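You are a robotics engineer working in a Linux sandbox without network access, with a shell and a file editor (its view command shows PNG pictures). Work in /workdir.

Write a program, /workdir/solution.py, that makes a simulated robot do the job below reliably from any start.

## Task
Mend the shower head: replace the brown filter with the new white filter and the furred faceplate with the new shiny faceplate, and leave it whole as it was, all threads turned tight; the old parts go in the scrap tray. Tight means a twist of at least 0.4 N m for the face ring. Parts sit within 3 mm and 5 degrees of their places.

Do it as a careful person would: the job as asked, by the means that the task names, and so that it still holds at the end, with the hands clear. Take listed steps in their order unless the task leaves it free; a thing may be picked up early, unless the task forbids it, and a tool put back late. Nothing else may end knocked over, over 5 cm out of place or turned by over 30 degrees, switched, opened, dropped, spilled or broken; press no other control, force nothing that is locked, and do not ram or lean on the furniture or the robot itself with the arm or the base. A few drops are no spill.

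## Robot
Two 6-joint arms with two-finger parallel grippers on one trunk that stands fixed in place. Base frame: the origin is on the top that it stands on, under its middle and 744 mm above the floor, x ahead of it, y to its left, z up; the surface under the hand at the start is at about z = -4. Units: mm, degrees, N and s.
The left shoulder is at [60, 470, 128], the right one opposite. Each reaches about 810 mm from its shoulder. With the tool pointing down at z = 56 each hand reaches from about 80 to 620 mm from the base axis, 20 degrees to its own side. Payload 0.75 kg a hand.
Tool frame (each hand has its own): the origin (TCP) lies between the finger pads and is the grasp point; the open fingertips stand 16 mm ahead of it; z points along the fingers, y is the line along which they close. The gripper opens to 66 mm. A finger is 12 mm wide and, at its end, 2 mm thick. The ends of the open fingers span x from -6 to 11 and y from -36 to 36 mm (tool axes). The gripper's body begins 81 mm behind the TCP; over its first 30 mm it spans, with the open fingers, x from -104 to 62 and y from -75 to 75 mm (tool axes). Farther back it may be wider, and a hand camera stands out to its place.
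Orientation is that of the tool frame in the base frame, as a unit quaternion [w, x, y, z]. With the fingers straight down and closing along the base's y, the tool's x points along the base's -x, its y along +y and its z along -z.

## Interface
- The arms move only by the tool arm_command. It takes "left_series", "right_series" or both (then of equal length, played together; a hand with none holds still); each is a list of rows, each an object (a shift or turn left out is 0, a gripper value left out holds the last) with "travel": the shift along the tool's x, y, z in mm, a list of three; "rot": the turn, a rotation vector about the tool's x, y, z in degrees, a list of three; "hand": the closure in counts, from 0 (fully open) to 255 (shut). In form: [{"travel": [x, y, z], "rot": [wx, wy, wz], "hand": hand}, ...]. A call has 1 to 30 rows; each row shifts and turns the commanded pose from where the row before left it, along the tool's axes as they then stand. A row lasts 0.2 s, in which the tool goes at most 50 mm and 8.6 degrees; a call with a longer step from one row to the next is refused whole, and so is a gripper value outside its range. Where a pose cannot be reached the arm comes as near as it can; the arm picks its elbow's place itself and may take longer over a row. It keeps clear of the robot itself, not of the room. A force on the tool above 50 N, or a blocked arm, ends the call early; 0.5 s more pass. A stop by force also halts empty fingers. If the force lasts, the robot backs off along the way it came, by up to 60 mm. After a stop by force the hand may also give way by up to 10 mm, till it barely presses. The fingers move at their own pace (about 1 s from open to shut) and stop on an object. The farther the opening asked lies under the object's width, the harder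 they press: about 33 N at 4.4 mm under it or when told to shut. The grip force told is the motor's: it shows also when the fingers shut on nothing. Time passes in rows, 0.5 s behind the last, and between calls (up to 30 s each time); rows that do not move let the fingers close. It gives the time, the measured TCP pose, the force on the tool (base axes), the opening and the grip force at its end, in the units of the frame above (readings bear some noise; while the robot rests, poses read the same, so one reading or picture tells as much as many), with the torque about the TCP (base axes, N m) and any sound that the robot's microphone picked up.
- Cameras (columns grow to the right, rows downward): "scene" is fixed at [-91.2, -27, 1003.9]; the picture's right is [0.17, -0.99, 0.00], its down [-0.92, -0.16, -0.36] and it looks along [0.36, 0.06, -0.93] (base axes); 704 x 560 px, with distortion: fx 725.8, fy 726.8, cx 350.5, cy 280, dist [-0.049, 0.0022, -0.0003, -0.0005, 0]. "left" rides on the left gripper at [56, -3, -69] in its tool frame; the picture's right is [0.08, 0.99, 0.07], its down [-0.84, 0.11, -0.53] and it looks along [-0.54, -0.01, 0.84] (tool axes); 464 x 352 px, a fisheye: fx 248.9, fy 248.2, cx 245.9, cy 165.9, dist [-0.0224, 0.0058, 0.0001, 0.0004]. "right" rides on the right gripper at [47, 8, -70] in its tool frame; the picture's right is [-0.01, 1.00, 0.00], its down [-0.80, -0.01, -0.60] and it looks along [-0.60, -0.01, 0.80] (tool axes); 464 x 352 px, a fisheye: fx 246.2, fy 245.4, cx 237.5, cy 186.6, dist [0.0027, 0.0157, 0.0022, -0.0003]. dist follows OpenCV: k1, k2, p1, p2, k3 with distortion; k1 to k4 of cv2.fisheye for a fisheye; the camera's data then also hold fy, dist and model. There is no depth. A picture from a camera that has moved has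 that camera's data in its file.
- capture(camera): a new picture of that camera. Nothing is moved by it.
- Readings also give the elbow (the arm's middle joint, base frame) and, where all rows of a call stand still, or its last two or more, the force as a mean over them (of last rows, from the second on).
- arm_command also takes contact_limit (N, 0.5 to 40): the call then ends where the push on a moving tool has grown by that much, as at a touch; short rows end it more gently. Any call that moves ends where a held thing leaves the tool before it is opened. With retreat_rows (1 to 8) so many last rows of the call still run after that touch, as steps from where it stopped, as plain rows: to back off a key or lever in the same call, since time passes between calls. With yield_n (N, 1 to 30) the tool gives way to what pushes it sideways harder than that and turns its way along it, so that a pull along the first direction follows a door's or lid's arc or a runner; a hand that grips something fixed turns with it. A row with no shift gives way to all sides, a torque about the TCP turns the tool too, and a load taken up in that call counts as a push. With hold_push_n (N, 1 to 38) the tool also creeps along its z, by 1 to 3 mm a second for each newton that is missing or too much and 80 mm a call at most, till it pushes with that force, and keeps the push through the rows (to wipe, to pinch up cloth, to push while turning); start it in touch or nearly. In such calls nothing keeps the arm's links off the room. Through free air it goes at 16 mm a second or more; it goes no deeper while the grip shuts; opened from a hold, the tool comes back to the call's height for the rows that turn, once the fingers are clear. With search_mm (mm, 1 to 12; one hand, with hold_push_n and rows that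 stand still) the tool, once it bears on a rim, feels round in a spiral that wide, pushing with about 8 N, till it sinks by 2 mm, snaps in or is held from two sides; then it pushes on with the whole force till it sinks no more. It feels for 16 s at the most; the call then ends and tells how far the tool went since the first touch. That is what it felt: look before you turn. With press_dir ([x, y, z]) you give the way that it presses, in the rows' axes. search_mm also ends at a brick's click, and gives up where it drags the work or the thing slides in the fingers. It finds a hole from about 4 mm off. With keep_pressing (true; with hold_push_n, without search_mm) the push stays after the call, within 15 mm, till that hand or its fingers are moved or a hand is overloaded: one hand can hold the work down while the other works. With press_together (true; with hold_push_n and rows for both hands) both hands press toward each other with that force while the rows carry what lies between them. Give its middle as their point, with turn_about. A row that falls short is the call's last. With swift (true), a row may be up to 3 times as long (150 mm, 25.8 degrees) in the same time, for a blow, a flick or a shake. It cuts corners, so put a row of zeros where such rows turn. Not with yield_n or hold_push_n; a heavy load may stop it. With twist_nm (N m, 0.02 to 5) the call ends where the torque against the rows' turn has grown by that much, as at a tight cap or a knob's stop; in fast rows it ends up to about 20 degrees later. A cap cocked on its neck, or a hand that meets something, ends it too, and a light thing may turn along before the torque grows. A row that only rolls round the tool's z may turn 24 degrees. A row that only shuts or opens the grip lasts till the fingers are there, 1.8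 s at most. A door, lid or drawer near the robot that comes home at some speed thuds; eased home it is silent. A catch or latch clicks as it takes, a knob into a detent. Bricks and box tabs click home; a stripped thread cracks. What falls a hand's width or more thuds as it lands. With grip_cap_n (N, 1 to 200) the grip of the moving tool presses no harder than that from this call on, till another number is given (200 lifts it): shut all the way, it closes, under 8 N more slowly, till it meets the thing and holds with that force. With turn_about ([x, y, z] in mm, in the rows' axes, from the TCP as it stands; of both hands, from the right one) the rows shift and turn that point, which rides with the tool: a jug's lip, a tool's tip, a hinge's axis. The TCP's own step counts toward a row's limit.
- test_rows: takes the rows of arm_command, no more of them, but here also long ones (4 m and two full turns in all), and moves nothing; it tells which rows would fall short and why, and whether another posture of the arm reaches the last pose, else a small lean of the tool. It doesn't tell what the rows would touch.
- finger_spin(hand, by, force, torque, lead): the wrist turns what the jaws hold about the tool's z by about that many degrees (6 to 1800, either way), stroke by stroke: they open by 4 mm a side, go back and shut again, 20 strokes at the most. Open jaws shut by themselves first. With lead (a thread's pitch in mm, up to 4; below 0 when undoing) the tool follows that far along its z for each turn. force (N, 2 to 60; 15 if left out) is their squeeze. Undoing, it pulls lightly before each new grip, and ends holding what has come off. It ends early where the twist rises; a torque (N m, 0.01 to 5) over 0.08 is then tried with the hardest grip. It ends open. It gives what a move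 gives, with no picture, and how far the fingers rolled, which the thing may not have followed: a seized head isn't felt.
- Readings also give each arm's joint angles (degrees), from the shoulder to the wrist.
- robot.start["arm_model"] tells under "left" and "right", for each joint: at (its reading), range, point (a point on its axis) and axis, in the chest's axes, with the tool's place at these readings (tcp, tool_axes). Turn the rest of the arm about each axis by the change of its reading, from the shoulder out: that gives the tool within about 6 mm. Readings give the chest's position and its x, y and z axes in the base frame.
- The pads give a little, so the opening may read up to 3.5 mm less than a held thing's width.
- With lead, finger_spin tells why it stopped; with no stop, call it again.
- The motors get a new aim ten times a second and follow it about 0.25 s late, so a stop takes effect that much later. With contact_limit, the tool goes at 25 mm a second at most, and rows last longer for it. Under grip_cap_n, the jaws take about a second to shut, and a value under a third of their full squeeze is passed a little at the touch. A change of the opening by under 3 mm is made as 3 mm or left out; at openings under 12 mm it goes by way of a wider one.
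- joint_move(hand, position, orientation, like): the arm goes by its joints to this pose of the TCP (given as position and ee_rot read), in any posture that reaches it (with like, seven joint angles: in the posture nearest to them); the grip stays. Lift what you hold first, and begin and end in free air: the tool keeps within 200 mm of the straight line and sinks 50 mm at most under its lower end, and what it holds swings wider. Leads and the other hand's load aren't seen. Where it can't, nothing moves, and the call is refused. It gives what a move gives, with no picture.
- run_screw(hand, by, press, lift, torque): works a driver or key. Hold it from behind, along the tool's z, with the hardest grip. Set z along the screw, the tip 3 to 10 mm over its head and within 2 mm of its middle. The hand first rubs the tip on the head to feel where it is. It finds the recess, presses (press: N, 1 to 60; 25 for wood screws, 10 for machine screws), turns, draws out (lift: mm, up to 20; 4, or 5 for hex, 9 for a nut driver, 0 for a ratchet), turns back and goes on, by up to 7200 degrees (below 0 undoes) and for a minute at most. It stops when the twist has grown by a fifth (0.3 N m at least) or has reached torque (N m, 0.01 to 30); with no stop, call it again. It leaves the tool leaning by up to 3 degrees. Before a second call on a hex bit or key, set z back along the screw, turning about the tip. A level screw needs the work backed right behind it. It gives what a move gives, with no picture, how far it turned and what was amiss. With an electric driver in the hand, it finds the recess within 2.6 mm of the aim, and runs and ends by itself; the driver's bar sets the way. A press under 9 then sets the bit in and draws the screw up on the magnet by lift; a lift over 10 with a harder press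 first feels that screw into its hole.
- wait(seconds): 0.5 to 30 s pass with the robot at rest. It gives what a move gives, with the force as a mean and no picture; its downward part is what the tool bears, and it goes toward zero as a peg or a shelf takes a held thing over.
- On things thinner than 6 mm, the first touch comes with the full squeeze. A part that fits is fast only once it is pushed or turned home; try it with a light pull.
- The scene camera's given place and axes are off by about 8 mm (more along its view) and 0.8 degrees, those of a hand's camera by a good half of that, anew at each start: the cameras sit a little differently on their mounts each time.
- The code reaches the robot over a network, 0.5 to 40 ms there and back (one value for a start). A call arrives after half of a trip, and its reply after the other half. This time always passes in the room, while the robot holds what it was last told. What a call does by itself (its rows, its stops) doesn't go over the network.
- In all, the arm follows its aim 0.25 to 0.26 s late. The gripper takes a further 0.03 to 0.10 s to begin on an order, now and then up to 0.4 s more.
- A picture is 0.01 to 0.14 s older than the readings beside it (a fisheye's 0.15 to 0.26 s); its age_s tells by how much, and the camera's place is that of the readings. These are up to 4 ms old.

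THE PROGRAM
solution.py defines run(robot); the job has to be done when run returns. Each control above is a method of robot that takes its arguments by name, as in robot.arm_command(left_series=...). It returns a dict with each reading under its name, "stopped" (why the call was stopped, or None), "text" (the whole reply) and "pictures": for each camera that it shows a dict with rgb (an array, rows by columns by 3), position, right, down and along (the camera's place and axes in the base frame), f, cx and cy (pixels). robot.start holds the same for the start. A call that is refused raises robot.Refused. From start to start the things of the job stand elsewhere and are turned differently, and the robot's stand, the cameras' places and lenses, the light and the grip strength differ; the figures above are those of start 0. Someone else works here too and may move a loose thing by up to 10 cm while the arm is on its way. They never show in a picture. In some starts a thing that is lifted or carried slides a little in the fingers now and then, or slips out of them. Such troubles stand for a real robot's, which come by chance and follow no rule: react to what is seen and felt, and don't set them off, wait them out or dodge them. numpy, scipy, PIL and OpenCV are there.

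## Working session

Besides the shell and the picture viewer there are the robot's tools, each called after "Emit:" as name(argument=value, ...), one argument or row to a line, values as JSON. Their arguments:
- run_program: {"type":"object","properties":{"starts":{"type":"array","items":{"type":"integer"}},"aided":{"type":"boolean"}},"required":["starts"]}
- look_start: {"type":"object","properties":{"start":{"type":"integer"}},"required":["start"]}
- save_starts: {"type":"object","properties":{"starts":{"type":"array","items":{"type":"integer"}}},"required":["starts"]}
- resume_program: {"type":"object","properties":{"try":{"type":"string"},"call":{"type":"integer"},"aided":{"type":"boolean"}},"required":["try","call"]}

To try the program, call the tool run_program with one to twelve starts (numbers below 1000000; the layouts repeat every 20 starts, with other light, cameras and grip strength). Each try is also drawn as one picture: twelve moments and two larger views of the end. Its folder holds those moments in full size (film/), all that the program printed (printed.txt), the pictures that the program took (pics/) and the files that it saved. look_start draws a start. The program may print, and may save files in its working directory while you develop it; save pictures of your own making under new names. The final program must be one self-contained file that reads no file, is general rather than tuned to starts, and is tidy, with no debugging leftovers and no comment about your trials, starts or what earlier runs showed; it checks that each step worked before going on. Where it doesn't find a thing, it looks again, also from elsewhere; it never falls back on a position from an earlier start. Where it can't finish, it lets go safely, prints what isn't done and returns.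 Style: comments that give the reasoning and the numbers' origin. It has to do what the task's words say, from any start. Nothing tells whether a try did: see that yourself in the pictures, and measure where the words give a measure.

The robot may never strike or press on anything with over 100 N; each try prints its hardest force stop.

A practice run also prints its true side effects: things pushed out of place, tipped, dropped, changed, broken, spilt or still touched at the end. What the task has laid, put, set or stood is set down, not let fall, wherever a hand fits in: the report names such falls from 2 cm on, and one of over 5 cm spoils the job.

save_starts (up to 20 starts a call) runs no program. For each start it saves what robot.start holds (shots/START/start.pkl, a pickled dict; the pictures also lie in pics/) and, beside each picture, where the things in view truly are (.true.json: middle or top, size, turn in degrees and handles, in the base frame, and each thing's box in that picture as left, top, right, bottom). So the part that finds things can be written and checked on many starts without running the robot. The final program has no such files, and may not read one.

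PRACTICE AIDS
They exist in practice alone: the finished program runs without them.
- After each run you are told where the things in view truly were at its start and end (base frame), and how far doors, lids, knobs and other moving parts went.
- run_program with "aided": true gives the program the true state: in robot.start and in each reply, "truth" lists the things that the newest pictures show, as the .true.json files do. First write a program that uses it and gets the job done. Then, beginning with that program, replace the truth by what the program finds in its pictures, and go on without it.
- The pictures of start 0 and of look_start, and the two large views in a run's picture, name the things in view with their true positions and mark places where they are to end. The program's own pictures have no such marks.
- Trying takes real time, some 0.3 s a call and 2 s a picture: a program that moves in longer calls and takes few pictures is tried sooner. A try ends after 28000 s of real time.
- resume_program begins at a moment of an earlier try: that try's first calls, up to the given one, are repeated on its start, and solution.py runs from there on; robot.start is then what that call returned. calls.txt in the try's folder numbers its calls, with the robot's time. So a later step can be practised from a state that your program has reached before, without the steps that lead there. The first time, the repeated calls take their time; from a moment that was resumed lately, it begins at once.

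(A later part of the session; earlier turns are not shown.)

```bash
cd /workdir && cat src/p2.py src/p3.py
```

```text
def camera_pose(data):
    axes = np.transpose([data["right"], data["down"], data["along"]])
    return frame(Rotation.from_matrix(axes).as_matrix(), data["position"])


def sample(image, pixels, how=cv2.INTER_CUBIC):
    pixels = np.asarray(pixels, np.float32)
    return cv2.remap(image, pixels[..., 0], pixels[..., 1], how, borderMode=cv2.BORDER_REPLICATE)


class Picture:
    def __init__(self, data):
        self.pose = camera_pose(data)
        self.focal = np.array([data["f"], data.get("fy", data["f"])])
        self.centre = np.array([data["cx"], data["cy"]])
        self.dist = np.r_[data.get("dist", []), np.zeros(5)]
        self.fisheye = data.get("model") == "fisheye"
        rgb = np.asarray(data["rgb"], np.float32)
        self.rgb = rgb
        self.blind = np.ones(rgb.shape[:2], np.uint8)
        self.blind[3:-3, 3:-3] = 0
        some = rgb[:len(rgb) // 2 if self.fisheye else None].reshape(-1, 3)[::7]
        greyish = some[(some.min(1) > 50) & (some.max(1) < 225) & (np.ptp(some, axis=1) < 0.25 * some.max(1))]
        self.colour = rgb / (np.median(greyish, axis=0) if len(greyish) > 100 else np.float32(128))
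        red, green, blue = np.moveaxis(self.colour, 2, 0)
        self.light = self.colour.mean(2)
        bluish = (blue - red) / (blue + red + 0.2)
        reddish = (red - green) / (red + green + 0.2)
        self.tones = {
            "navy": ramp(bluish, 0, 0.2),
            "steel": ramp(bluish, 0.2, 0),
            "black": ramp(self.colour.max(2), 0.8, 0.4),
            "dark": ramp(self.colour.max(2), 1.0, 0.1),
            "cream": (ramp(red, 0.5, 1.3) + ramp(bluish, 0, -0.06)) / 2 * ramp(reddish, 0.16, 0.08),
            "blue": ramp(bluish, 0.15, 0.4) * ramp(blue, 0.4, 1.0),
            "red": ramp(reddish, 0.2, 0.35),
            "brown": ramp((green - blue) / (green + blue + 0.2), 0.11, 0.25) * ramp(reddish, 0.35, 0.25),
        }
        steep = ndimage.gaussian_gradient_magnitude(np.log(self.light + 0.2), 0.8)
        plain = ramp(np.abs(bluish), 0.2, 0.1) * ramp(np.abs(reddish), 0.2, 0.1)
        self.tones["speckled"] = ramp(ndimage.maximum_filter(steep, 3), 0.025, 0.06) * plain * ramp(
            ndimage.median_filter(self.light, 5), 0.45, 0.7)

    def pixels(self, points):
        """Pixels of points given in the camera's frame (OpenCV's two lens models)."""
        x, y, z = np.moveaxis(np.asarray(points, float), -1, 0)
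        k = self.dist
        if self.fisheye:
            radius = np.hypot(x, y) + 1e-9
            angle = np.arctan2(radius, z)
            a2 = np.minimum(angle, 1.5) ** 2
            gain = angle * (1 + a2 * (k[0] + a2 * (k[1] + a2 * (k[2] + a2 * k[3])))) / radius
            u, v = x * gain, y * gain
        else:
            x, y = x / np.maximum(z, 1e-3), y / np.maximum(z, 1e-3)
            r2 = np.minimum(x * x + y * y, 2)
            gain = 1 + r2 * (k[0] + r2 * (k[1] + r2 * k[4]))
            u = x * gain + 2 * k[2] * x * y + k[3] * (r2 + 2 * x * x)
            v = y * gain + k[2] * (r2 + 2 * y * y) + 2 * k[3] * x * y
        return np.stack([u, v], -1) * self.focal + self.centre

    def project(self, points):
        return self.pixels(apply(inv(self.pose), points))

    def shows(self, pixels):
        column, row = np.moveaxis(np.clip(pixels, 0, np.array(self.blind.shape[::-1]) - 1).round().astype(int), -1, 0)
        return self.blind[row, column] == 0

    def plan_view(self, image, z):
        pixels = self.project(GRID + UP * z)
        return sample(image, pixels, cv2.INTER_LINEAR) * self.shows(pixels)

    def shadow(self, cloud):
        """Mask of what a cloud of points, some 10 mm apart, covers."""
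        mask = np.zeros(self.blind.shape, np.uint8)
        points = apply(inv(self.pose), cloud)
        points = points[points[:, 2] > 20]
        for (column, row), distance in zip(self.pixels(points), norm(points, axis=1)):
            cv2.circle(mask, (int(column), int(row)), int(9 * self.focal[0] / distance) + 1, 1, -1)
        return mask

    def mask_fingers(self, tool, width):
        for side in (-1, 1):
            corners = (FINGER_SHADOW + [0, width / 2, 0]) * [1, side, 1]
            border = np.vstack([np.linspace(a, b, 12) for a, b in zip(corners, np.roll(corners, -1, 0))])
            polygon = self.pixels(apply(tool, border)).round().astype(np.int32)
            cv2.fillPoly(self.blind, [polygon], 1)
            cv2.polylines(self.blind, [polygon], True, 1, 7)

    def dark_spots(self, near, within, radius):
        depth = ndimage.gaussian_laplace(self.light, max(radius, 0.8)) * max(radius, 0.8) ** 2
        peaks = (depth == ndimage.maximum_filter(depth, 3)) & (depth > 0.06) & (self.blind == 0)
        row, column = np.nonzero(peaks)
        spots = np.c_[column, row].astype(float)
        for axis, (down, right) in enumerate(((0, 1), (1, 0))):
            before, at, after = (depth[row + i * down, column + i * right] for i in (-1, 0, 1))
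            spots[:, axis] += 0.5 * (before - after) / (before - 2 * at + after - 1e-9)
        return spots[norm(spots - near, axis=1) < within]

    def edges(self, pixels, normals, tones, reach):
        offsets = np.arange(-reach - 2, reach + 2.1, 0.5)
        lines = pixels[:, None] + normals[:, None] * offsets[:, None]

        def slope(image, chosen, blur):
            return 2 * ndimage.gaussian_filter1d(sample(image, lines[chosen]), blur, axis=1, order=1, mode="nearest")

        score = norm(slope(self.colour, slice(None), 1.4), axis=2)
        for tone in set(tones) & set(self.tones):
            chosen = tones == tone
            score[chosen] = np.sqrt(score[chosen] * np.maximum(-slope(self.tones[tone], chosen, 3), 0))
        peak = (score == ndimage.maximum_filter1d(score, 3, axis=1)) & (np.abs(offsets) <= reach)
        rows = np.arange(len(pixels))
        best = np.clip((score * peak * np.exp(-0.35 * (offsets / reach) ** 2)).argmax(1), 1, len(offsets) - 2)
        before, at, after = (score[rows, best + i] for i in (-1, 0, 1))
        offset = offsets[best] + 0.5 * np.clip(0.5 * (before - after) / (before - 2 * at + after - 1e-9), -1, 1)
        return pixels + normals * offset[:, None], peak[rows, best] & (at > 0.03)


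def ramp(value, zero, one):
    return np.clip((value - zero) / (one - zero), 0, 1)


FINGER_EDGES = np.array([[[12.85, 13.9, -12], [7.3, 1.68, 16]],
                         [[7.3, 0.09, 16], [-2.55, 0.03, 16]],
                         [[-2.55, 0.03, 16], [-15.43, 3.6, -20]]])
FINGER_SHADOW = np.array([[22, 75, -40], [17, 25, -27], [14.5, 17.5, -20], [7.3, 1.7, 16], [7.3, 0, 16], [-2.6, 0, 16],
                          [-37, 9.5, -80], [-37, 75, -80]])


def circle(radius, z, count, centre=(0, 0)):
    """Points of a level circle and its tangents."""
    angle = np.arange(count) * 2 * np.pi / count
    cos, sin, zero = np.cos(angle), np.sin(angle), np.zeros(count)
    return np.c_[centre[0] + radius * cos, centre[1] + radius * sin, zero + z], np.c_[-sin, cos, zero]


class Drum(NamedTuple):
    radius: float
    low: float
    high: float
    tone: str = ""
    centre: tuple = (0, 0)

    def raised(self, height):
        return self._replace(low=self.low + height, high=self.high + height)

    def outline(self, eye):
        points, tangents = circle(self.radius, 0, int(2 * self.radius) + 2, self.centre)
        toward = eye[:2] - self.centre
        near = (points[:, :2] - self.centre) @ toward > self.radius ** 2
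        top, bottom = near != (eye[2] > self.high), near == (eye[2] > self.low)
        tangents *= np.where(near, 1, -1)[:, None]
        points = np.vstack([points[top] + UP * self.high, points[bottom] + UP * self.low])
        tangents = np.vstack([-tangents[top], tangents[bottom]])
        if norm(toward) > 1.1 * self.radius:
            for side in (-1, 1):
                angle = np.radians(bearing(toward)) + side * np.arccos(self.radius / norm(toward))
                x, y = self.centre + self.radius * np.array([np.cos(angle), np.sin(angle)])
                flank = np.array([[x, y, z] for z in np.arange(self.low + 2, self.high - 2, 3.5)]).reshape(-1, 3)
                points, tangents = np.vstack([points, flank]), np.vstack([tangents, 0 * flank + side * UP])
        return points, tangents

    def hides(self, points, eye, margin):
        ray, start = eye - points, points[:, :2] - self.centre
        ends = (np.array([[self.low], [self.high]]) - points[:, 2]) / (ray[:, 2] + 1e-9)
        enter, leave = np.maximum(ends.min(0), 0), np.minimum(ends.max(0), 1)
        nearest = np.clip(-(start * ray[:, :2]).sum(1) / ((ray[:, :2] ** 2).sum(1) + 1e-9), enter, leave)
        return (leave > enter + 1e-4) & (norm(start + nearest[:, None] * ray[:, :2], axis=1) < self.radius + margin)


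class Slab(NamedTuple):
    half_x: float
    half_y: float
    high: float
    tone: str

    def outline(self, eye):
        points, tangents = [], []
        for out in np.array([[1, 0], [0, 1], [-1, 0], [0, -1]]):
            along = np.array([-out[1], out[0]])
            z = 0 if eye[:2] @ out > np.abs(out) @ self[:2] else self.high
            points += [[*((out + along * share) * self[:2]), z] for share in np.linspace(-0.92, 0.92, 20)]
            tangents += [[*along, 0]] * 20
        return np.array(points), np.array(tangents)

    def hides(self, points, eye, margin):
        return np.zeros(len(points), bool)


class Shape:
    enough = 0.5

    def __init__(self, *pieces):
        self.pieces = pieces
        self.height = max(piece.high for piece in pieces)

    def under(self, other, height):
        return Shape(*self.pieces, *(piece.raised(height) for piece in other.pieces))

    def hides(self, points, eye):
        return np.any([piece.hides(points, eye, 1.5) for piece in self.pieces], axis=0)

    def outline(self, eye):
        found = []
        for piece in self.pieces:
            if piece.tone:
                points, tangents = piece.outline(eye)
                hidden = np.zeros(len(points), bool)
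                for other in self.pieces:
                    if other is not piece:
                        hidden |= other.hides(points, eye, 1.0 if isinstance(piece, Slab) else -0.1)
                    if other.tone == piece.tone and isinstance(piece, Drum) and other.high == piece.low:
                        hidden |= other.hides(points, 2 * points - eye, -0.1)
                found.append((points[~hidden], tangents[~hidden], np.full((~hidden).sum(), piece.tone)))
        return [np.concatenate(column) for column in zip(*found)]

    def match(self, picture, placed, reach, covered):
        points, tangents, tones = self.outline(apply(inv(placed), picture.pose[:3, 3]))
        pixels = picture.project(apply(placed, points))
        along = unit(picture.project(apply(placed, points + 0.1 * tangents)) - pixels)
        keep = picture.shows(pixels) & ~covered(apply(placed, points))
        if not keep.any():
            return points[:0], pixels[:0], pixels[:0], 0
        normals = along[keep] @ [[0, 1], [-1, 0]]
        targets, found = picture.edges(pixels[keep], normals, tones[keep], reach)
        return points[keep][found], normals[found], targets[found], keep.sum()


class Fingers(Shape):
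    height = 0

    def __init__(self, width):
        self.width = width

    def outline(self, eye):
        points, tangents = [], []
        for side in (-1, 1):
            for (a, b), count in zip((FINGER_EDGES + [0, self.width / 2, 0]) * [1, side, 1], (16, 8, 16)):
                points += [a + share * (b - a) for share in np.linspace(0.12, 0.88, count)]
                tangents += [side * unit(b - a)] * count
        return np.array(points), np.array(tangents), np.full(len(points), "black")


class Perforated(Shape):
    enough = 0.87
    HOLES = np.vstack([circle(4.95 * ring, 20, max(1, 6 * ring))[0] for ring in range(4)])

    def match(self, picture, placed, reach, covered):
        holes = self.HOLES
        pixels = picture.project(apply(placed, holes))
        spacing = norm(pixels[1:7] - pixels[0], axis=1).mean()
        spots = picture.dark_spots(pixels[0], 3.5 * spacing + reach, spacing / 7)
        if len(spots) < 10:
            return holes[:0], pixels[:0], pixels[:0], 0
        tree, best = cKDTree(spots), -1
        slides = np.vstack([[0, 0], spots[norm(spots - pixels[0], axis=1) < 1.5 * reach] - pixels[0]])
        for turn in range(0, 60, 2):
            turned = self.HOLES @ rot(UP * turn).T
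            tried = picture.project(apply(placed, turned)) + slides[:, None]
            scores = np.exp(-(4 * tree.query(tried)[0] / spacing) ** 2).sum(1)
            if scores.max() > best:
                best, holes, pixels = scores.max(), turned, tried[scores.argmax()]
        shown = picture.shows(pixels) & ~covered(apply(placed, holes))
        distance, nearest = tree.query(pixels)
        found = shown & (distance < 0.4 * spacing)
        return (np.repeat(holes[found], 2, 0), np.tile(np.eye(2), (found.sum(), 1)),
                np.repeat(spots[nearest[found]], 2, 0), 2 * shown.sum())


class Sighting(NamedTuple):
    pose: np.ndarray
    share: float
    count: int

    @property
    def score(self):
        """Points that fit, less half of those that do not."""
        return self.count * (1.5 - 0.5 / max(self.share, 0.1))


def fit(picture, shape, guess, size, spread, reach=8, cover=(), axes=np.eye(3)):
    pivot, scale = frame(axes, apply(guess, UP * shape.height * size)), np.diag([size, size, size, 1])
    eye = picture.pose[:3, 3]

    def posed(x):
        return pivot @ nudge(x) @ inv(pivot) @ guess

    def covered(points):
        hidden = np.zeros(len(points), bool)
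        for other, pose in cover:
            hidden |= other.hides(apply(inv(pose @ scale), points), apply(inv(pose @ scale), eye))
        return hidden

    def misses(x):
        return ((picture.project(apply(posed(x) @ scale, points)) - targets) * normals).sum(1)

    x, prior = np.zeros(6), np.diag(np.asarray(spread, float) ** -2)
    reaches = [r for r in (30, 20, 13, 8, 5, 3) if r <= reach] + [2, 2]
    for reach in reaches:
        points, normals, targets, expected = shape.match(picture, posed(x) @ scale, reach, covered)
        if len(points) < 8:
            return Sighting(guess, 0.0, 0)
        for softness in (reach / 2, reach / 3, reach / 4, reach / 4):
            miss = misses(x)
            jacobian = np.transpose([(misses(x + 0.01 * e) - miss) / 0.01 for e in np.eye(6)])
            weighted = jacobian.T / (1 + (miss / softness) ** 2) / (reach / 2) ** 2
            x = x - np.linalg.solve(weighted @ jacobian + prior, weighted @ miss + prior @ x)
    count = int((np.abs(misses(x)) < 1).sum())
    DRAW(picture, apply(posed(x) @ scale, points), targets, count / expected, posed(x), size)
    return Sighting(posed(x), count / expected, count)


STAND = Shape(Slab(39.9, 59.8, 8, "navy"),
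              *(Drum(4.58, 8, 11.5, "steel", (x, y)) for x in (-28, 28) for y in (-47.8, 47.8)),
              Drum(27, 8, 26), Drum(25, 50, 93.65))
RING = Shape(Drum(28.45, 0, 16, "dark"))
OLD_PLATE = Shape(Drum(24.5, 0, 2.5, "cream"), Drum(20.7, 2.5, 20, "cream"))
NEW_PLATE = Perforated(Drum(24.6, 0, 2.5), Drum(20.8, 2.5, 20))
NEW_FILTER = Shape(Drum(16.55, 0, 3, "blue"), Drum(16.2, 3, 42.3), Drum(16.55, 42.3, 54.3, "blue"))
OLD_FILTER = Shape(Drum(16.55, 0, 54.3, "brown"))
RIM, RING_SEAT, FILTER_SEAT = 93.65, 84.55, 53.5
OLD_HEAD = STAND.under(RING, RING_SEAT).under(Shape(Drum(20.8, 6.9, 20, "cream")), RIM)


CELL = 2.5
GRID = np.stack(np.meshgrid(np.arange(-90, 620, CELL), np.arange(-520, 520, CELL), [0], indexing="ij"), -1)[:, :, 0]


def disc_mean(view, outer, inner=-1):
    distance = CELL * norm(np.mgrid[-24:25, -24:25], axis=0)
    kernel = ((distance <= outer) & (distance > inner)).astype(np.float32)
    return np.maximum(cv2.filter2D(view.astype(np.float32), -1, kernel / kernel.sum(), borderType=cv2.BORDER_CONSTANT), 0)


def peaks(score, least):
    found = []
    while score.max() > least and len(found) < 4:
        found.append(GRID[np.unravel_index(score.argmax(), score.shape)])
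        DBG(score.max())
        score = score * (norm(GRID - found[-1], axis=2) > 50)
    return found


def largest_patch(mask):
    labels, count = ndimage.label(ndimage.binary_opening(mask, iterations=2))
    return labels == 1 + np.bincount(labels.ravel(), minlength=2)[1:].argmax()


def spot_heads(picture, table):
    cream, black, navy = (picture.plan_view(picture.tones[tone], table + z) for tone, z in (("cream", 113), ("black", 98), ("navy", 8)))
    score = disc_mean(cream, 16) * disc_mean(black, 29, 22) * disc_mean(navy, 60, 30) * (norm(GRID, axis=2) > 90)
    return [spot + UP * table for spot in peaks(score, 0.04)]


def red_cells(picture, table):
    return np.all([picture.plan_view(picture.tones["red"], table + z) > 0.5 for z in (6, 28)], axis=0)


def spot_tray(picture, table):
    cells = GRID[largest_patch(red_cells(picture, table))]
    if len(cells) < 1000:
        return None
    centre, (length, width), yaw = cv2.minAreaRect(cells[:, :2].astype(np.float32))
    return frame(rot(UP * (yaw + 90 * (width > length))), [*centre, table]), np.sort([length, width])[::-1] / 2


def spot_leaflet(picture, table):
    red, green, blue = (picture.plan_view(picture.colour[..., i], table) for i in range(3))
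    printed = (disc_mean(picture.plan_view(picture.tones["speckled"], table), 55) > 0.13) & (GRID[..., 0] > 280)
    white = np.percentile((red * printed)[GRID[..., 0] > 350], 98)
    paper = printed & (np.minimum(red, 1.08 * green) > max(0.85 * white, 1.15)) & (blue < 1.03 * red)
    paper = ndimage.binary_closing(ndimage.binary_opening(paper), iterations=3)
    labels = ndimage.label(paper)[0]
    cells = GRID[paper & (np.bincount(labels.ravel())[labels] > 450)]
    if len(cells) < 1000:
        return None
    hull = cv2.convexHull(cells[:, :2].astype(np.float32))[:, 0]
    foot = np.vstack([np.linspace(a, b, int(norm(b - a) / 10) + 2) for a, b in zip(hull, np.roll(hull, -1, 0))
                      if a[1] - b[1] > 0.5 * norm(b - a)])
    return np.vstack([np.c_[foot, 0 * foot[:, 0]] + [0.72 * z, 0, table + z] for z in range(0, 300, 10)])


def box_cloud(low, high):
    """Points on the faces of a box, at most 12 mm apart."""
    grid = np.stack(np.meshgrid(*(np.linspace(a, b, int((b - a) / 12) + 2) for a, b in zip(low, high))), -1).reshape(-1, 3)
    return grid[((grid == low) | (grid == high)).any(1)]


def drum_cloud(radius, low, high):
    heights = np.linspace(low, high, int((high - low) / 10) + 2)
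    return np.vstack([circle(radius, z, int(radius * 0.7))[0] for z in heights] + [circle(radius / 2, high, 6)[0]])


HAND_BODY = np.vstack([box_cloud((-35, -77, -98), (30, 77, -70)),  # rail
                       box_cloud((35, -20, -92), (62, 20, -68)),  # camera
                       box_cloud((-113, -26, -135), (0, 26, -95)),  # bracket
                       drum_cloud(35, -230, -98)])  # wrist


def hand_cloud(opening):
    tip, root = np.array([[-2.5, 0, 16], [7.3, 2, 16]]), np.array([[-27, 4, -50], [27, 29, -50]])
    finger = np.vstack([box_cloud(*(tip + share * (root - tip))) for share in np.linspace(0, 1.15, 9)])
    finger = np.unique(finger, axis=0) + [0, opening / 2, 0]
    return np.vstack([HAND_BODY, finger, finger * [1, -1, 1]])


MAST = np.vstack([drum_cloud(55, -10, 45), drum_cloud(40, 45, 100), apply(frame(rot([0, -16, 0]), UP * 90), drum_cloud(22, 0, 400))])
ARM_FEET = np.vstack([cloud + [60, side * 470, 0] for side in (-1, 1)
                      for cloud in (box_cloud((-102, -102, 0), (102, 102, 10)), drum_cloud(85, 10, 70))])


class Part:
    def __init__(self, name, shape, tone, diameter, tips, seat=0.0, overlap=0.0, waist=0.0):
        self.name, self.shape, self.tone = name, shape, tone
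        self.diameter, self.tips, self.seat, self.overlap, self.waist = diameter, tips, seat, overlap, waist
        drums = [piece for piece in shape.pieces if isinstance(piece, Drum)]
        self.radius = max(drum.radius for drum in drums)
        self.cloud = np.vstack([drum_cloud(drum.radius, drum.low, drum.high) + [*drum.centre, 0] for drum in drums])
        self.pose = None
        self.in_hand = None


def quarters(pose):
    """0 for a part that stands upright, 1 on its side, 2 upside down."""
    return round(tilt(pose) / 90)
```

```bash
cd /workdir && cat src/p4.py
```

```text
class Bench:
    def __init__(self, robot):
        self.robot = robot
        self.left, self.right = self.arms = [Arm(robot, side) for side in ("left", "right")]
        self.head = Part("shower head", STAND, "navy", 50, 72)
        self.ring = Part("face ring", RING, "black", 56.9, 2.5, RING_SEAT, 29.2, 6)
        self.old_plate = Part("furred faceplate", OLD_PLATE, "cream", 41.6, 8, RIM, 14.2, 1.5)
        self.new_plate = Part("shiny faceplate", NEW_PLATE, "speckled", 41.6, 8, RIM, 14.2, 1.5)
        self.old_filter = Part("brown filter", OLD_FILTER, "brown", 34, 45, FILTER_SEAT, 40.2, 27)
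        self.new_filter = Part("white filter", NEW_FILTER, "blue", 34, 44, FILTER_SEAT, 40.2, 27)
        self.parts = [self.head, self.ring, self.old_plate, self.new_plate, self.old_filter, self.new_filter]
        self.size, self.sightings = 1.0, []
        self.scene_error = np.zeros(3)
        self.leaflet = self.tray_walls = np.zeros((0, 3))
        self.tray = self.tray_half = None

    @property
    def table(self):
        return -4.0 if self.head.pose is None else self.head.pose[2, 3]

    def seat(self, part):
        return self.head.pose @ shift(UP * part.seat * self.size)

    def middle(self, part, pose):
        return apply(pose, UP * part.shape.height * self.size / 2)

    def resting(self, part, spot, turns=0, heading=0.0):
        """Pose of a part that rests with its middle over spot, so many quarter turns from upright."""
        axes = rot(UP * heading) @ rot([0, 90 * turns, 0])
        half = part.shape.height / 2
        return frame(axes, spot + (UP * (part.radius if turns == 1 else half) - axes[:, 2] * half) * self.size)

    def over_head(self, pose):
        return norm(pose[:2, 3] - self.head.pose[:2, 3]) < 30

    def in_tray(self, point):
        return (np.abs(apply(inv(self.tray), point)[:2]) < self.tray_half).all()

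    def by_nearness(self, position):
        return sorted(self.arms, key=lambda arm: norm(arm.shoulder - position))

    def cloud(self, parts):
        return np.vstack([MAST, ARM_FEET, self.leaflet, self.tray_walls]
                         + [apply(part.pose, part.cloud * self.size) for part in parts if part.pose is not None])

    # ---- moving about

    def travel(self, arm, goal, alone=True):
        if alone:
            self.park(self.left if arm is self.right else self.right)
        cruise = self.table + (114 + (arm.load.tips if arm.load else 0)) * self.size + 40

        def raised(pose):
            return shift(UP * max(cruise - pose[2, 3], 0)) @ pose

        if arm.pose[2, 3] < cruise - 8:
            arm.glide(arm.forward(arm.within_reach(raised(arm.pose))), step=15)
        q = arm.within_reach(raised(goal))
        if norm(apart(arm.forward(q), arm.pose)) > 9:
            arm.swing(q)

    def park(self, arm):
        rest = arm.stance(np.array([290, arm.shoulder[1] * 0.85, 240]))
        if norm(apart(rest, arm.pose)) > 25:
            self.travel(arm, rest, alone=False)

    def grasp(self, arm, part, pose, lean, turn):
        if quarters(pose):
            return arm.stance(apply(pose, UP * part.waist * self.size), lean, turn) @ shift([-2, 0, -11])
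        point = apply(pose, UP * part.tips * self.size)
        if part is self.head:
            return arm.stance(point, lean, turn) @ shift([0, 0, -6])
        slope = np.sin(np.radians(lean))
        corner = max(11 * slope, -6 * slope) - 8 * slope ** 2
        return arm.stance(point + UP * corner, lean, turn) @ shift([-8 * slope, 0, -16])

    def opening(self, part):
        return min(66, 2 * part.radius * self.size + 18)

    def rise(self, part):
        """How far a part rises off its seat till it is clear."""
        return part.overlap * self.size + 6

    def room(self, part, pose, *more):
        others = [other for other in self.parts if other is not part and other.pose is not None
                  and not (self.over_head(pose) and self.over_head(other.pose))]
        return cKDTree(np.vstack([self.cloud(others), *more]))

    def best_grasp(self, arm, part, pose, leans, *more):
        room, hand = self.room(part, pose, *more), hand_cloud(self.opening(part))
        turns = range(-160, 161, 10)
        if quarters(pose) == 1:
            turns = [(bearing(pose[:3, 2]) - bearing(apply(pose, UP * part.waist) - arm.shoulder) + 180) % 360 - 180]
        best = 100, None
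        for effort, lean, turn in sorted((abs(lean - leans[0]) / 2 + abs(turn) / 15 * (1 + abs(lean) / 20), lean, turn)
                                         for lean in leans for turn in turns):
            if effort >= best[0]:
                break
            tool = self.grasp(arm, part, pose, lean, turn)
            ends = tool, shift(UP * self.rise(part)) @ tool
            gap = min(room.query(apply(end, hand), distance_upper_bound=23)[0].min() for end in ends)
            cost = effort + max(0, 23 - gap) ** 2 / 4
            if cost < best[0] and all(arm.solve(end) is not None for end in ends):
                best = cost, tool
        return best

    def plan(self, part, target, arms=None, leans=(0, 10, 20, -15, 30, 40)):
        best = 100, None
        for lean in leans:
            effort = abs(lean) / 3 + (lean / 10) ** 2
            for arm in arms or self.by_nearness(target[:3, 3]):
                if effort < best[0]:
                    (take_cost, take), (give_cost, give) = (self.best_grasp(arm, part, pose, [lean]) for pose in (part.pose, target))
                    if effort + take_cost + give_cost < best[0]:
                        best = effort + take_cost + give_cost, (arm, take, give)
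        if best[1]: LOG('plan', part.name, best[0], best[1][0].side, 180 - tilt(best[1][1]))
        return best[1]

    def free_spots(self, arm, part):
        room, spots = cKDTree(self.cloud([other for other in self.parts if other is not part])), []
        for x in range(100, 400, 20):
            for y in range(-300, 301, 20):
                spot = np.array([x, y, self.table])
                gap = min(room.query(spot + UP * 15)[0], room.query(spot + UP * 110)[0] - 20)
                if not self.in_tray(spot) and 230 < norm(spot - arm.shoulder) < 540:
                    spots.append((norm(spot - self.head.pose[:3, 3]) + 0.3 * norm(spot - arm.shoulder) + 10 * max(0, 85 - gap), x, y))
        return [np.array([x, y, self.table]) for _, x, y in sorted(spots)]

    # ---- calibration

    def find_camera(self, arm):
        picture = arm.look()
        picture.blind[3:-3, 3:-3] = 0
        seen = fit(picture, Fingers(arm.width), arm.pose, 1, [4, 4, 4, 0.25, 0.25, 0.25], reach=30)
        LOG('fingers', arm.side, seen.share, apart(seen.pose, arm.pose)[:3]); KEEP('fingers')
        if seen.share > 0.75:
            arm.mount = inv(seen.pose) @ picture.pose
        return seen.share > 0.75

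    def adjust(self):
        def unpack(x):
            mounts = [shift(UP * 16) @ frame(rot([*tilt, 0])) @ shift(UP * -16) @ arm.mount for arm, tilt in zip(self.arms, x[17:].reshape(2, 2))]
            return x[:12].reshape(2, 6), mounts, frame(rot(UP * x[15]), x[12:15]), x[16] / 100

        def misses(x):
            biases, mounts, head, size = unpack(x)
            rows = []
            for arm, motors, seen in self.sightings:
                i = self.arms.index(arm)
                tool = arm.forward(motors + biases[i])
                miss = apart(head @ inv(mounts[i] @ frame(seen[:3, :3], seen[:3, 3] * size)), tool) / [0.5, 0.5, 0.5, 0.15, 0.15, 0.2]
                rows += [miss / (1 + miss @ miss / 24) ** 0.25, (tool - arm.forward(motors))[:3, 3] / 20]
            return np.concatenate(rows + [(biases / [2, 1.5, 1.5, 4, 4, 4]).ravel(), [(size - 1) / 0.05], x[17:] / 0.15])

        x = np.r_[self.left.bias, self.right.bias, self.head.pose[:3, 3], bearing(self.head.pose[:3, 0]), 100 * self.size, np.zeros(4)]
        result = least_squares(misses, x, max_nfev=6)
        (self.left.bias, self.right.bias), (self.left.mount, self.right.mount), self.head.pose, self.size = unpack(result.x)
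        self.cost = result.cost

    def sight_head(self, arm):
        picture = arm.look()
        guesses = [self.head.pose] + [frame(rot(UP * yaw), spot) for spot in spot_heads(picture, self.table)[:2]
                                      for yaw in sorted(range(-84, 97, 12), key=abs)]
        best = Sighting(self.head.pose, 0, 0)
        for guess in guesses:
            seen = fit(picture, OLD_HEAD, guess, self.size, [20, 20, 20, 4, 4, 6], reach=30)
            if seen.count > 80 and seen.share > best.share:
                best = seen
                KEEP('head')
            if best.share > 0.85:
                break
        self.shares.append(best.share)
        if best.share < 0.7:
            return False
        if not self.sightings:
            self.head.pose = frame(rot(UP * bearing(best.pose[:3, 0])), best.pose[:3, 3])
        relative = inv(picture.pose) @ best.pose
        self.sightings.append((arm, arm.motors, frame(relative[:3, :3], relative[:3, 3] / self.size)))
        self.adjust()
        return True

    def calibrate(self, arm):
        self.shares, good = [], 0
        for height, back, side, lean, turn in ((200, 20, 0, 0, 0), (175, 70, 50, 0, 0), (175, 70, -50, 0, 0), (165, 0, 0, 15, 0),
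                                               (160, 0, 0, 0, 150), (160, 0, 0, 0, 75), (160, 0, 0, 0, -75), (160, 0, 0, 0, -150), (150, 0, 0, 0, 0)):
            foot = self.head.pose[:3, 3]
            out = unit((foot - arm.shoulder) * [1, 1, 0])
            view = foot + UP * height * self.size - back * out + side * np.cross(UP, out)
            self.travel(arm, arm.stance(view, lean, turn))
            good += self.sight_head(arm)
        LOG('calib', np.array(self.shares), arm.bias, self.head.pose[:3, 3], '%.3f' % self.size, self.cost)
        if good < 5:
            raise Trouble(f"the {arm.side} hand's camera does not make out the shower head")

    # ---- looking

    def scene(self):
        picture = Picture(self.robot.capture(camera="scene")["pictures"]["scene"])
        picture.pose[:3, 3] -= self.scene_error
        return picture

    def overviews(self):
        for arm in self.arms:
            self.park(arm)
        yield self.scene()
        for y, x in ((300, 280), (130, 300), (130, 190), (0, 290), (0, 190)):
            for arm in self.arms[::-1]:
                self.travel(arm, arm.stance(np.array([x, y * np.sign(arm.shoulder[1]), 280])))
                yield arm.look()

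    def look(self, arm):
        picture = arm.look()
        if self.over_head(arm.pose):
            seen = fit(picture, STAND, self.head.pose, self.size, [1, 1, 0.7, 0.15, 0.15, 0.5], 5, self.cover(self.head))
            offset = apply(self.head.pose, UP * RIM) - apply(seen.pose, UP * RIM)
            if norm(offset) > 0.9 and seen.share > 0.7: LOG('   stand', seen.share, seen.count, offset); KEEP('stand')
            if seen.share > 0.75 and seen.count > 40:
                arm.correct(offset)
                picture.pose = arm.pose @ arm.mount
        return picture

    def cover(self, part):
        return ([(other.shape, other.pose) for other in self.parts if other is not part and other.pose is not None]
                + [(arm.load.shape, arm.pose @ arm.load.in_hand) for arm in self.arms if arm.load not in (None, part)])

    def see(self, picture, part, guesses, spread=(8, 8, 0.7, 0.3, 0.3, 0.1), reach=13, **options):
        best = Sighting(None, 0, 0)
        for guess in guesses:
            seen = fit(picture, part.shape, guess, self.size, spread, reach, self.cover(part), **options)
            if seen.share > part.shape.enough and seen.count > 12 and seen.score > best.score:
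                best = seen
                LOG('  see', part.name, seen.share, seen.count, apart(seen.pose, guesses[0])); KEEP(part.name)
                if guess is guesses[0] and seen.share > 0.7:
                    break
        if not best.count: LOG('  unseen', part.name, seen.share); KEEP('no ' + part.name)
        return best.pose

    def see_on_head(self, picture, part):
        return self.see(picture, part, [shift(UP * z) @ self.seat(part) for z in (0, 8, 16, 28, 40)], (3, 3, 4, 2, 2, 0.1))

    def spots(self, picture, part):
        known = picture.shadow(self.cloud([other for other in self.parts if other is not part]))
        view = picture.plan_view(picture.tones[part.tone] * (1 - known), self.table + 0.8 * part.shape.height)
        radius = part.diameter / 2
        return [spot + UP * self.table for spot in peaks(disc_mean(view, radius) - 1.5 * disc_mean(view, radius + 30, radius + 16), 0.25)]

    def recognise(self, picture, part):
        for spot in self.spots(picture, part):
            if norm(spot - picture.pose[:3, 3]) < 330:
                seen = self.see(picture, part, [shift(spot)], (8, 8, 2, 2, 2, 0.1), reach=20)
                if seen is not None:
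                    return seen
        return None

    def look_at(self, part, pose):
        """A picture from above a place where the part may be, or None where no hand gets there."""
        for arm in self.by_nearness(pose[:3, 3]):
            tool = self.best_grasp(arm, part, shift(UP * (self.table + 110 - pose[2, 3])) @ pose, [0, 15, -15, 30])[1]
            if tool is not None:
                arm.grip(66)
                self.travel(arm, tool)
                return self.look(arm)
        return None

    def find(self, part):
        if part.pose is not None:
            return
        part.pose = self.see_on_head(self.look_at(part, self.seat(part)), part)
        if part.pose is not None:
            return
        for overview in self.overviews():
            for spot in self.spots(overview, part):
                LOG('candidate', part.name, spot)
                picture = self.look_at(part, shift(spot))
                part.pose = picture and self.recognise(picture, part)
                if part.pose is not None:
                    return
        raise Trouble(f"the {part.name} is nowhere to be seen")

    def note_tray(self, found):
        if found:
            self.tray, self.tray_half = found
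            box = box_cloud((*-self.tray_half, 0), (*self.tray_half, 30))
            self.tray_walls = apply(self.tray, box[(np.abs(box[:, :2]) == self.tray_half).any(1)])
            LOG('tray', self.tray[:2, 3], bearing(self.tray[:3, 0]), 2 * self.tray_half)
        return bool(found)

    def find_tray(self):
        for picture in self.overviews():
            if self.note_tray(spot_tray(picture, self.table)):
                middle = self.tray[:3, 3]
                arm = self.by_nearness(middle)[0]
                self.travel(arm, arm.stance(middle + UP * 270))
                if self.note_tray(spot_tray(arm.look(), self.table)):
                    return
        raise Trouble("the scrap tray is nowhere to be seen")

    def find_head(self):
        for picture in self.overviews():
            for spot in spot_heads(picture, self.table)[:1]:
                self.head.pose, self.sightings, self.shares = shift(spot), [], []
                arm = self.by_nearness(spot)[0]
                self.travel(arm, arm.stance(spot + UP * 220))
                if self.sight_head(arm):
                    return
        raise Trouble("the shower head is nowhere to be seen")

    def survey(self):
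        for arm in sorted(self.arms, key=lambda arm: norm(arm.told[:3, 3] - arm.shoulder)):
            arm.regain_command()
            arm.grip(66)
            self.park(arm)
        for arm in self.arms:
            for turn in (30, -30, -60, None):
                if self.find_camera(arm):
                    break
                if turn is None:
                    raise Trouble("camera")
                self.travel(arm, arm.stance(arm.pose[:3, 3] * [1, 1, 0], -10, turn))
        self.find_head()
        for arm in self.by_nearness(self.head.pose[:3, 3]):
            self.calibrate(arm)
        for part in (self.ring, self.old_plate, self.old_filter):
            part.pose = self.seat(part)
        picture = next(self.overviews())
        for spot in spot_heads(picture, self.table)[:1]:
            if norm(spot - self.head.pose[:3, 3]) < 60:
                self.scene_error += spot - self.head.pose[:3, 3]
        picture = self.scene()
        picture.blind |= picture.shadow(apply(self.head.pose, drum_cloud(28, 0, 114) * self.size))
        leaflet = spot_leaflet(picture, self.table)
        self.leaflet = self.leaflet if leaflet is None else leaflet
        self.find_tray()
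        for part in (self.new_filter, self.new_plate):
            for spot in self.spots(picture, part)[:1]:
                part.pose = shift(spot + UP * self.table)
                LOG('spot', part.name, spot)
```

```bash
cd /workdir && cat src/p5.py
```

```text
class Repair(Bench):
    # ---- taking and giving

    def reach_round(self, arm, part, tool, alone=True):
        arm.grip(self.opening(part))
        self.travel(arm, tool, alone)
        top = apply(part.pose, part.cloud * self.size)[:, 2].max() - apply(tool, [[-6, 0, 16], [11, 0, 16]])[:, 2].min()
        for height in (top + 30, top + 7, 0):
            picture = self.look(arm)
            if picture.shows(picture.project(self.middle(part, part.pose))):
                seen = self.see(picture, part, [part.pose])
                if seen is None:
                    part.pose = None
                    raise Trouble(f"the {part.name} is not where it was")
                moved = shift(apart(seen, part.pose)[:3] * [1, 1, 0])
                tool, part.pose = moved @ tool, moved @ part.pose
            if height == 0:
                arm.settle(shift(UP * (top + 7)) @ tool, 1.2, 3.0)
            arm.glide(arm.forward(arm.within_reach(shift(UP * height) @ tool)), step=10 if height > top + 10 else 5)
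        arm.settle(tool, 0.8, 1.2, tries=8)
        return tool

    def close_on(self, arm, part):
        arm.shut()
        excess = arm.width - (2 * part.radius if quarters(part.pose) else part.diameter) * self.size
        LOG('  closed', part.name, excess)
        if not -6 < excess < 2:
            part.pose = None
            part.tips += 2 * (0 < excess < 20 and part is not self.ring)
            raise Trouble(f"the fingers missed the {part.name}")
        arm.load, part.in_hand, part.pose = part, inv(arm.pose) @ part.pose, None
        part.in_hand[1, 3] = 0

    def pick(self, arm, part, tool):
        tool = self.reach_round(arm, part, tool)
        self.close_on(arm, part)
        arm.glide(shift(UP * self.rise(part)) @ tool, step=4)

    def see_load(self, arm):
        part = arm.load
        guesses = [arm.pose @ shift(UP * 10) @ nudge([0, 0, slide, 0, turn, 0]) @ shift(UP * -10) @ part.in_hand
                   for turn in (0, 15, -15, 30, -30) for slide in (0, 5)]
        seen = self.see(self.look(arm), part, guesses, (3, 1.5, 3, 1.5, 4, 0.1), axes=arm.pose[:3, :3])
        if seen is None:
            raise Trouble(f"the {part.name} is not in the hand as it was")
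        part.in_hand = inv(arm.pose) @ seen

    def aim(self, arm, tool, target):
        axis = (tool @ arm.load.in_hand)[:3, 2]
        tool = frame(rot(np.degrees(np.cross(axis, target[:3, 2])))) @ tool
        return shift(apart(target, tool @ arm.load.in_hand)[:3]) @ tool

    def let_go(self, arm):
        part = arm.load
        arm.press(0)
        arm.load, part.pose = None, arm.pose @ part.in_hand
        arm.grip(self.opening(part))

    def lower(self, arm, tool):
        for depth in range(-2, 20, 3):
            arm.glide(shift(UP * -depth) @ tool, step=3, free=False)
            if arm.pose[2, 3] > tool[2, 3] - depth + 2.0:
                break
        LOG('  down', arm.load.name, depth, apart(arm.pose, tool)[:3], arm.force)
        self.let_go(arm)

    def set_down(self, arm, tool, target):
        part = arm.load
        self.travel(arm, tool, alone=False)
        for height in (40, 8):
            if self.in_tray(target[:3, 3]):
                self.check_tray(self.look(arm))
            self.see_load(arm)
            tool = self.aim(arm, tool, target)
            arm.glide(arm.forward(arm.within_reach(shift(UP * height) @ tool)), step=10)
        self.lower(arm, tool)
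        arm.glide(shift(UP * 30) @ arm.pose)
        part.pose = self.see(self.look(arm), part, [target])

    def check_tray(self, picture):
        cells = np.abs(apply(inv(self.tray), GRID[largest_patch(red_cells(picture, self.table))])[:, :2])
        outside = (cells > self.tray_half + 12).any(1)
        LOG('  tray cells', len(cells), outside.sum())
        if outside.sum() > 60 or len(cells) < 200:
            self.tray = None
            raise Trouble("the scrap tray is not where it was")

    def carry(self, part, spot, heading=None):
        """Put a part down at spot, lying as it does."""
        toward = bearing(spot - self.by_nearness(spot)[0].shoulder) if heading is None else heading
        target = self.resting(part, spot, quarters(part.pose), toward)
        arm, give = self.fetch(part, target)
        self.set_down(arm, give, target)
        self.find(part)

    def fetch(self, part, target, **choice):
        plan = self.plan(part, target, **choice)
        if plan is None:
            arm = (choice.get("arms") or self.by_nearness(target[:3, 3]))[0]
            for spot in self.free_spots(arm, part)[:40:4]:
                relay = self.resting(part, spot, quarters(part.pose))
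                plan = self.plan(part, relay)
                if plan:
                    arm, take, give = plan
                    self.pick(arm, part, take)
                    self.set_down(arm, give, relay)
                    self.find(part)
                    break
            plan = self.plan(part, target, **choice)
        if plan is None or quarters(part.pose) != quarters(target):
            raise Trouble(f"no hand can carry the {part.name} to its place")
        arm, take, give = plan
        self.pick(arm, part, take)
        return arm, give

    def stand_up(self, part):
        self.find(part)

    def slide_on(self, arm, tool, target, mouth, enough):
        self.travel(arm, tool)
        for height in (mouth + 22, mouth + 7):
            self.see_load(arm)
            tool = self.aim(arm, tool, target)
            arm.glide(arm.forward(arm.within_reach(shift(UP * height) @ tool)), step=8)
        for attempt in range(9):
            aside = rot(UP * 137.5 * attempt)[:, 0] * 0.7 * np.sqrt(max(attempt - 1, 0))
            self.see_load(arm)
            tool = self.aim(arm, tool, shift(aside) @ target)
            arm.settle(shift(UP * (mouth + 5)) @ tool, 0.45, 1.5)
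            for height in [*np.arange(mouth - 5, 3, -10), -1]:
                arm.glide(shift(UP * height) @ tool, step=3, free=False)
                LOG('  mouth', arm.load.name, attempt, height, apart(arm.pose, tool)[:3])
                if arm.pose[2, 3] > tool[2, 3] + height + 3:
                    break
            if arm.pose[2, 3] < tool[2, 3] + enough:
                return tool
            TRUE(arm.load.name, 'body')
            arm.glide(shift(UP * (mouth + 7)) @ tool, step=4, free=False)
        raise Trouble(f"the {arm.load.name} does not go onto its seat")

    def sits(self, part, within):
        miss = apart(part.pose, self.seat(part))
        LOG('SITS', part.name, miss[:3], tilt(part.pose), within)
        return norm(miss[:2]) < 3 + within / 5 and miss[2] < within and tilt(part.pose) < 4 + within / 2

    def check_seated(self, arm, part, within):
        arm.glide(arm.forward(arm.within_reach(shift(UP * 30) @ arm.pose)))
        arm.grip(66)
        part.pose = self.see_on_head(self.look(arm), part)
        TRUE(part.name, 'body')
        if part.pose is None or not self.sits(part, within):
            raise Trouble(f"the {part.name} is not on its seat")

    # ---- the face ring

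    @property
    def ring_arm(self):
        return self.by_nearness(self.head.pose[:3, 3])[0]

    def grip_ring(self, turn):
        arm, ring = self.ring_arm, self.ring
        if arm.load:
            self.let_go(arm)
            ring.pose = shift(ring.pose[:3, 3])
            arm.swing(arm.within_reach(self.grasp(arm, ring, ring.pose, 0, turn)))
            seen = self.see(self.look(arm), ring, [ring.pose], (2, 2, 3, 1.5, 1.5, 0.1))
            if seen is not None:
                ring.pose = shift(seen[:3, 3])
            arm.settle(self.grasp(arm, ring, ring.pose, 0, turn), 0.7, 1.2, tries=8)
        else:
            self.reach_round(arm, ring, self.grasp(arm, ring, ring.pose, 0, turn))
        self.close_on(arm, ring)

    def ring_lift(self):
        """How far the ring in the hand is above its seat."""
        return (self.ring_arm.pose @ self.ring.in_hand)[2, 3] - self.seat(self.ring)[2, 3]

    def ring_comes_free(self, arm):
        tool, seat = arm.pose, self.seat(self.old_plate)
        arm.glide(shift(UP * 9) @ tool, step=3, free=False)
        holes = fit(self.look(arm), NEW_PLATE, seat, self.size, (2, 2, 6, 0.5, 0.5, 0.1), 20)
        LOG('trial', apart(arm.pose, tool)[:3], holes.share, apart(holes.pose, seat)[:3])
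        if arm.pose[2, 3] > tool[2, 3] + 5 and holes.share > 0.5 and holes.pose[2, 3] < seat[2, 3] + 2.5:
            arm.glide(shift(UP * 30) @ tool, step=4)
            return True
        arm.glide(tool, step=3, free=False)
        return False

    def take_ring_off(self):
        arm, ring = self.ring_arm, self.ring
        self.find(ring)
        if not self.over_head(ring.pose):
            return
        for stroke in range(10):
            self.grip_ring(-160)
            arm.roll(-320, 8, 2 * self.size)
            LOG('undo', self.ring_lift(), arm.twist)
            if stroke >= 4 and self.ring_comes_free(arm):
                return self.set_down(arm, *self.place_aside(arm, ring))
        raise Trouble("the face ring does not come off")

    def place_aside(self, arm, part):
        for spot in self.free_spots(arm, part):
            tool = self.best_grasp(arm, part, shift(spot), [0])[1]
            if tool is not None:
                return tool, shift(spot)
        raise Trouble(f"there is no room for the {part.name}")

    def tighten(self, arm, idle):
        self.grip_ring(30)
        twists = [0]
        while len(twists) < 40 and twists[-1] < 0.72:
            arm.roll(1.2, 2)
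            twists.append(arm.twist - idle)
        LOG('tight', idle, np.array(twists))
        return max(twists) > 0.5

    def screw_ring_on(self):
        arm, ring = self.ring_arm, self.ring
        self.stand_up(ring)
        if not self.sits(ring, 13):
            target = shift([*apply(self.new_plate.pose, UP * 20 * self.size)[:2], self.table + 92 * self.size])
            self.fetch(ring, target, arms=[arm], leans=[0])
            self.slide_on(arm, self.grasp(arm, ring, target, 0, 0), target, 21.7 * self.size, 5)
            arm.roll(155, 4, 2 * self.size, twist_nm=0.35)
        idle = [0.15]
        for _ in range(12):
            self.grip_ring(160)
            arm.press(2)
            if arm.roll(320, 3, 2 * self.size, twist_nm=0.35) and arm.twist < 0.45:
                idle.append(arm.twist)
                LOG('screw', self.ring_lift(), arm.twist)
            elif self.tighten(arm, np.median(idle)):
                break
        else:
            raise Trouble("the face ring does not get tight")
        self.let_go(arm)
        self.check_seated(arm, ring, 15)
        if not self.sits(ring, 2.5):
            self.take_ring_off()
            raise Trouble("the face ring got tight above its seat")

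    # ---- the old parts

    def tray_spot(self, part):
        other = self.old_filter if part is self.old_plate else self.old_plate
        ends = apply(self.tray, [[side * 0.42 * self.tray_half[0], 0, 4] for side in (-1, 1)])
        return max(ends, key=lambda spot: norm(spot - self.middle(other, other.pose)))

    def scrap(self, part):
        self.find(part)
        if part is self.old_filter and self.sits(part, 25):
            self.pull_filter()
            self.find(part)
        if not self.in_tray(self.middle(part, part.pose)):
            self.carry(part, self.tray_spot(part))
        if not self.in_tray(self.middle(part, part.pose)):
            raise Trouble(f"the {part.name} is not in the scrap tray")

    def plan_pull(self):
        best, hand = (np.inf, None, None), hand_cloud(66)
        for lean in (78, 70, 62):
            hold_cost, hold = self.best_grasp(self.right, self.head, self.head.pose, [lean])
            if hold is not None:
                cost, take = self.best_grasp(self.left, self.old_filter, self.old_filter.pose, [0, 10, 20, 30, -10, -20, -30],
                                             apply(hold, hand[hand[:, 2] < -40]))
                if take is not None and hold_cost + cost < best[0]:
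                    best = hold_cost + cost, hold, take
        LOG('pull plan', best[0])
        if best[1] is None:
            raise Trouble("the two hands do not fit round the shower head")
        return best[1:]

    def hold_body(self, arm, tool):
        arm.grip(66)
        self.travel(arm, shift(UP * 120) @ tool)
        arm.glide(shift(UP * 45) @ tool, step=10)
        seen = self.see(arm.look(), self.old_filter, [self.old_filter.pose], (3, 3, 3, 0.3, 0.3, 0.1), 30)
        if seen is not None:
            tool = tool @ shift([0, apart(seen, self.old_filter.pose)[:3] @ tool[:3, 1], 0])
        arm.glide(tool)
        arm.settle(tool, 0.8, 2.0)
        arm.shut()
        if abs(arm.width - self.head.diameter * self.size) > 5:
            raise Trouble("the fingers missed the body of the shower head")
        arm.press(10)
        LOG('hold', arm.width - 50 * self.size, (inv(tool) @ arm.pose)[:3, 3], arm.force)

    def pull_filter(self):
        part, arm, holder = self.old_filter, self.left, self.right
        hold, take = self.plan_pull()
        target = shift(self.tray_spot(part))
        lean = np.degrees(np.arcsin(-take[2, 0]))
        give = self.best_grasp(arm, part, target, [lean])[1]
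        if give is None:
            raise Trouble("the left hand does not get into the scrap tray")
        self.hold_body(holder, hold)
        take = self.reach_round(arm, part, take, alone=False)
        self.close_on(arm, part)
        start = arm.command
        for height in range(8, 110, 8):
            arm.play([shift(UP * (height - 4)) @ start, shift(UP * height) @ start])
            holder.read(arm.reply)
            if arm.pose[2, 3] - take[2, 3] > 22:
                break
            if arm.force[2] < -12:
                holder.press(min(-arm.force[2] + 2, 30))
            LOG('pull', height, apart(arm.pose, take)[:3], arm.force[2], apart(holder.pose, hold)[:3])
        else:
            raise Trouble("the brown filter is stuck")
        arm.glide(shift(UP * self.rise(part)) @ take, step=4)
        self.set_down(arm, give, target)
        self.withdraw(holder)

    def withdraw(self, arm):
        arm.press(0)
        arm.load = None
        arm.grip(66)
        if tilt(arm.pose) < 125:
            arm.glide(shift(UP * 110) @ arm.pose, step=10)
        self.park(arm)

    # ---- the new parts

    def fit_filter(self):
        part = self.new_filter
        part.pose = None
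        self.stand_up(part)
        if not self.sits(part, 20):
            arm, give = self.fetch(part, self.seat(part))
            self.slide_on(arm, give, self.seat(part), part.overlap * self.size, 18)
            self.let_go(arm)
            self.check_seated(arm, part, 20)
        arm = self.ring_arm
        top = arm.stance(apply(part.pose, UP * part.shape.height * self.size)) @ shift([-2, 0, -16])
        home = shift(UP * (self.seat(part)[2, 3] - part.pose[2, 3])) @ top
        self.travel(arm, top)
        self.look(arm)
        arm.grip(18)
        arm.glide(shift(UP * 6) @ top)
        arm.settle(shift(UP * 6) @ top, 1.0, 2.0)
        arm.glide(home, step=3, free=False)
        for newtons in (3, 12, 22, 32, 32):
            arm.press(newtons)
            LOG('home', newtons, apart(arm.pose, home)[:3], arm.force[2])
        arm.press(0)
        self.check_seated(arm, part, 2.5)

    def fit_plate(self):
        part = self.new_plate
        part.pose = None
        self.stand_up(part)
        if not self.sits(part, 2):
            target = shift([*apply(self.new_filter.pose, UP * 54 * self.size)[:2], self.seat(part)[2, 3]])
            arm, give = self.fetch(part, target)
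            self.slide_on(arm, give, target, part.overlap * self.size, 2.5)
            self.let_go(arm)
            self.check_seated(arm, part, 2)

    # ---- the whole job

    def recover(self):
        for arm in self.arms:
            arm.read(self.robot.wait(seconds=1))
            arm.regain_command()
        for arm in self.arms:
            part = arm.load
            if part and arm.width > 8:
                held = arm.pose @ part.in_hand
                if not (self.over_head(held) and held[2, 3] < self.seat(part)[2, 3] + part.overlap * self.size):
                    if self.tray is None:
                        self.withdraw(self.left if arm is self.right else self.right)
                        self.find_tray()
                    tool, target = self.place_aside(arm, part)
                    tool = self.aim(arm, tool, target)
                    self.travel(arm, tool, alone=False)
                    arm.glide(shift(UP * 15) @ tool, step=10)
                    self.lower(arm, tool)
                    part.pose = None
            self.withdraw(arm)

    def mend(self):
        steps = [("find the things", self.survey),
                 ("take the face ring off", self.take_ring_off),
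                 ("scrap the furred faceplate", lambda: self.scrap(self.old_plate)),
                 ("scrap the brown filter", lambda: self.scrap(self.old_filter)),
                 ("fit the white filter", self.fit_filter),
                 ("fit the shiny faceplate", self.fit_plate),
                 ("screw the face ring tight", self.screw_ring_on),
                 ("take the hands away", lambda: self.park(self.ring_arm))]
        failures = 0
        steps = STEPS(steps)
        while steps and failures < 6:
            try:
                if failures:
                    self.recover()
                if failures < 5:
                    CHECKPOINT(self, steps[0][0])
                    steps[0][1]()
                    steps, failures = steps[1:], 0
                else:
                    break
            except (Trouble, self.robot.Refused) as trouble:
                print(f"Could not {steps[0][0]}: {trouble}")
                LOG('TROUBLE', trouble); TRUE('')
                failures += 1
        print("Not done: " + "; ".join(name for name, _ in steps) if steps else "The shower head is mended.")
```

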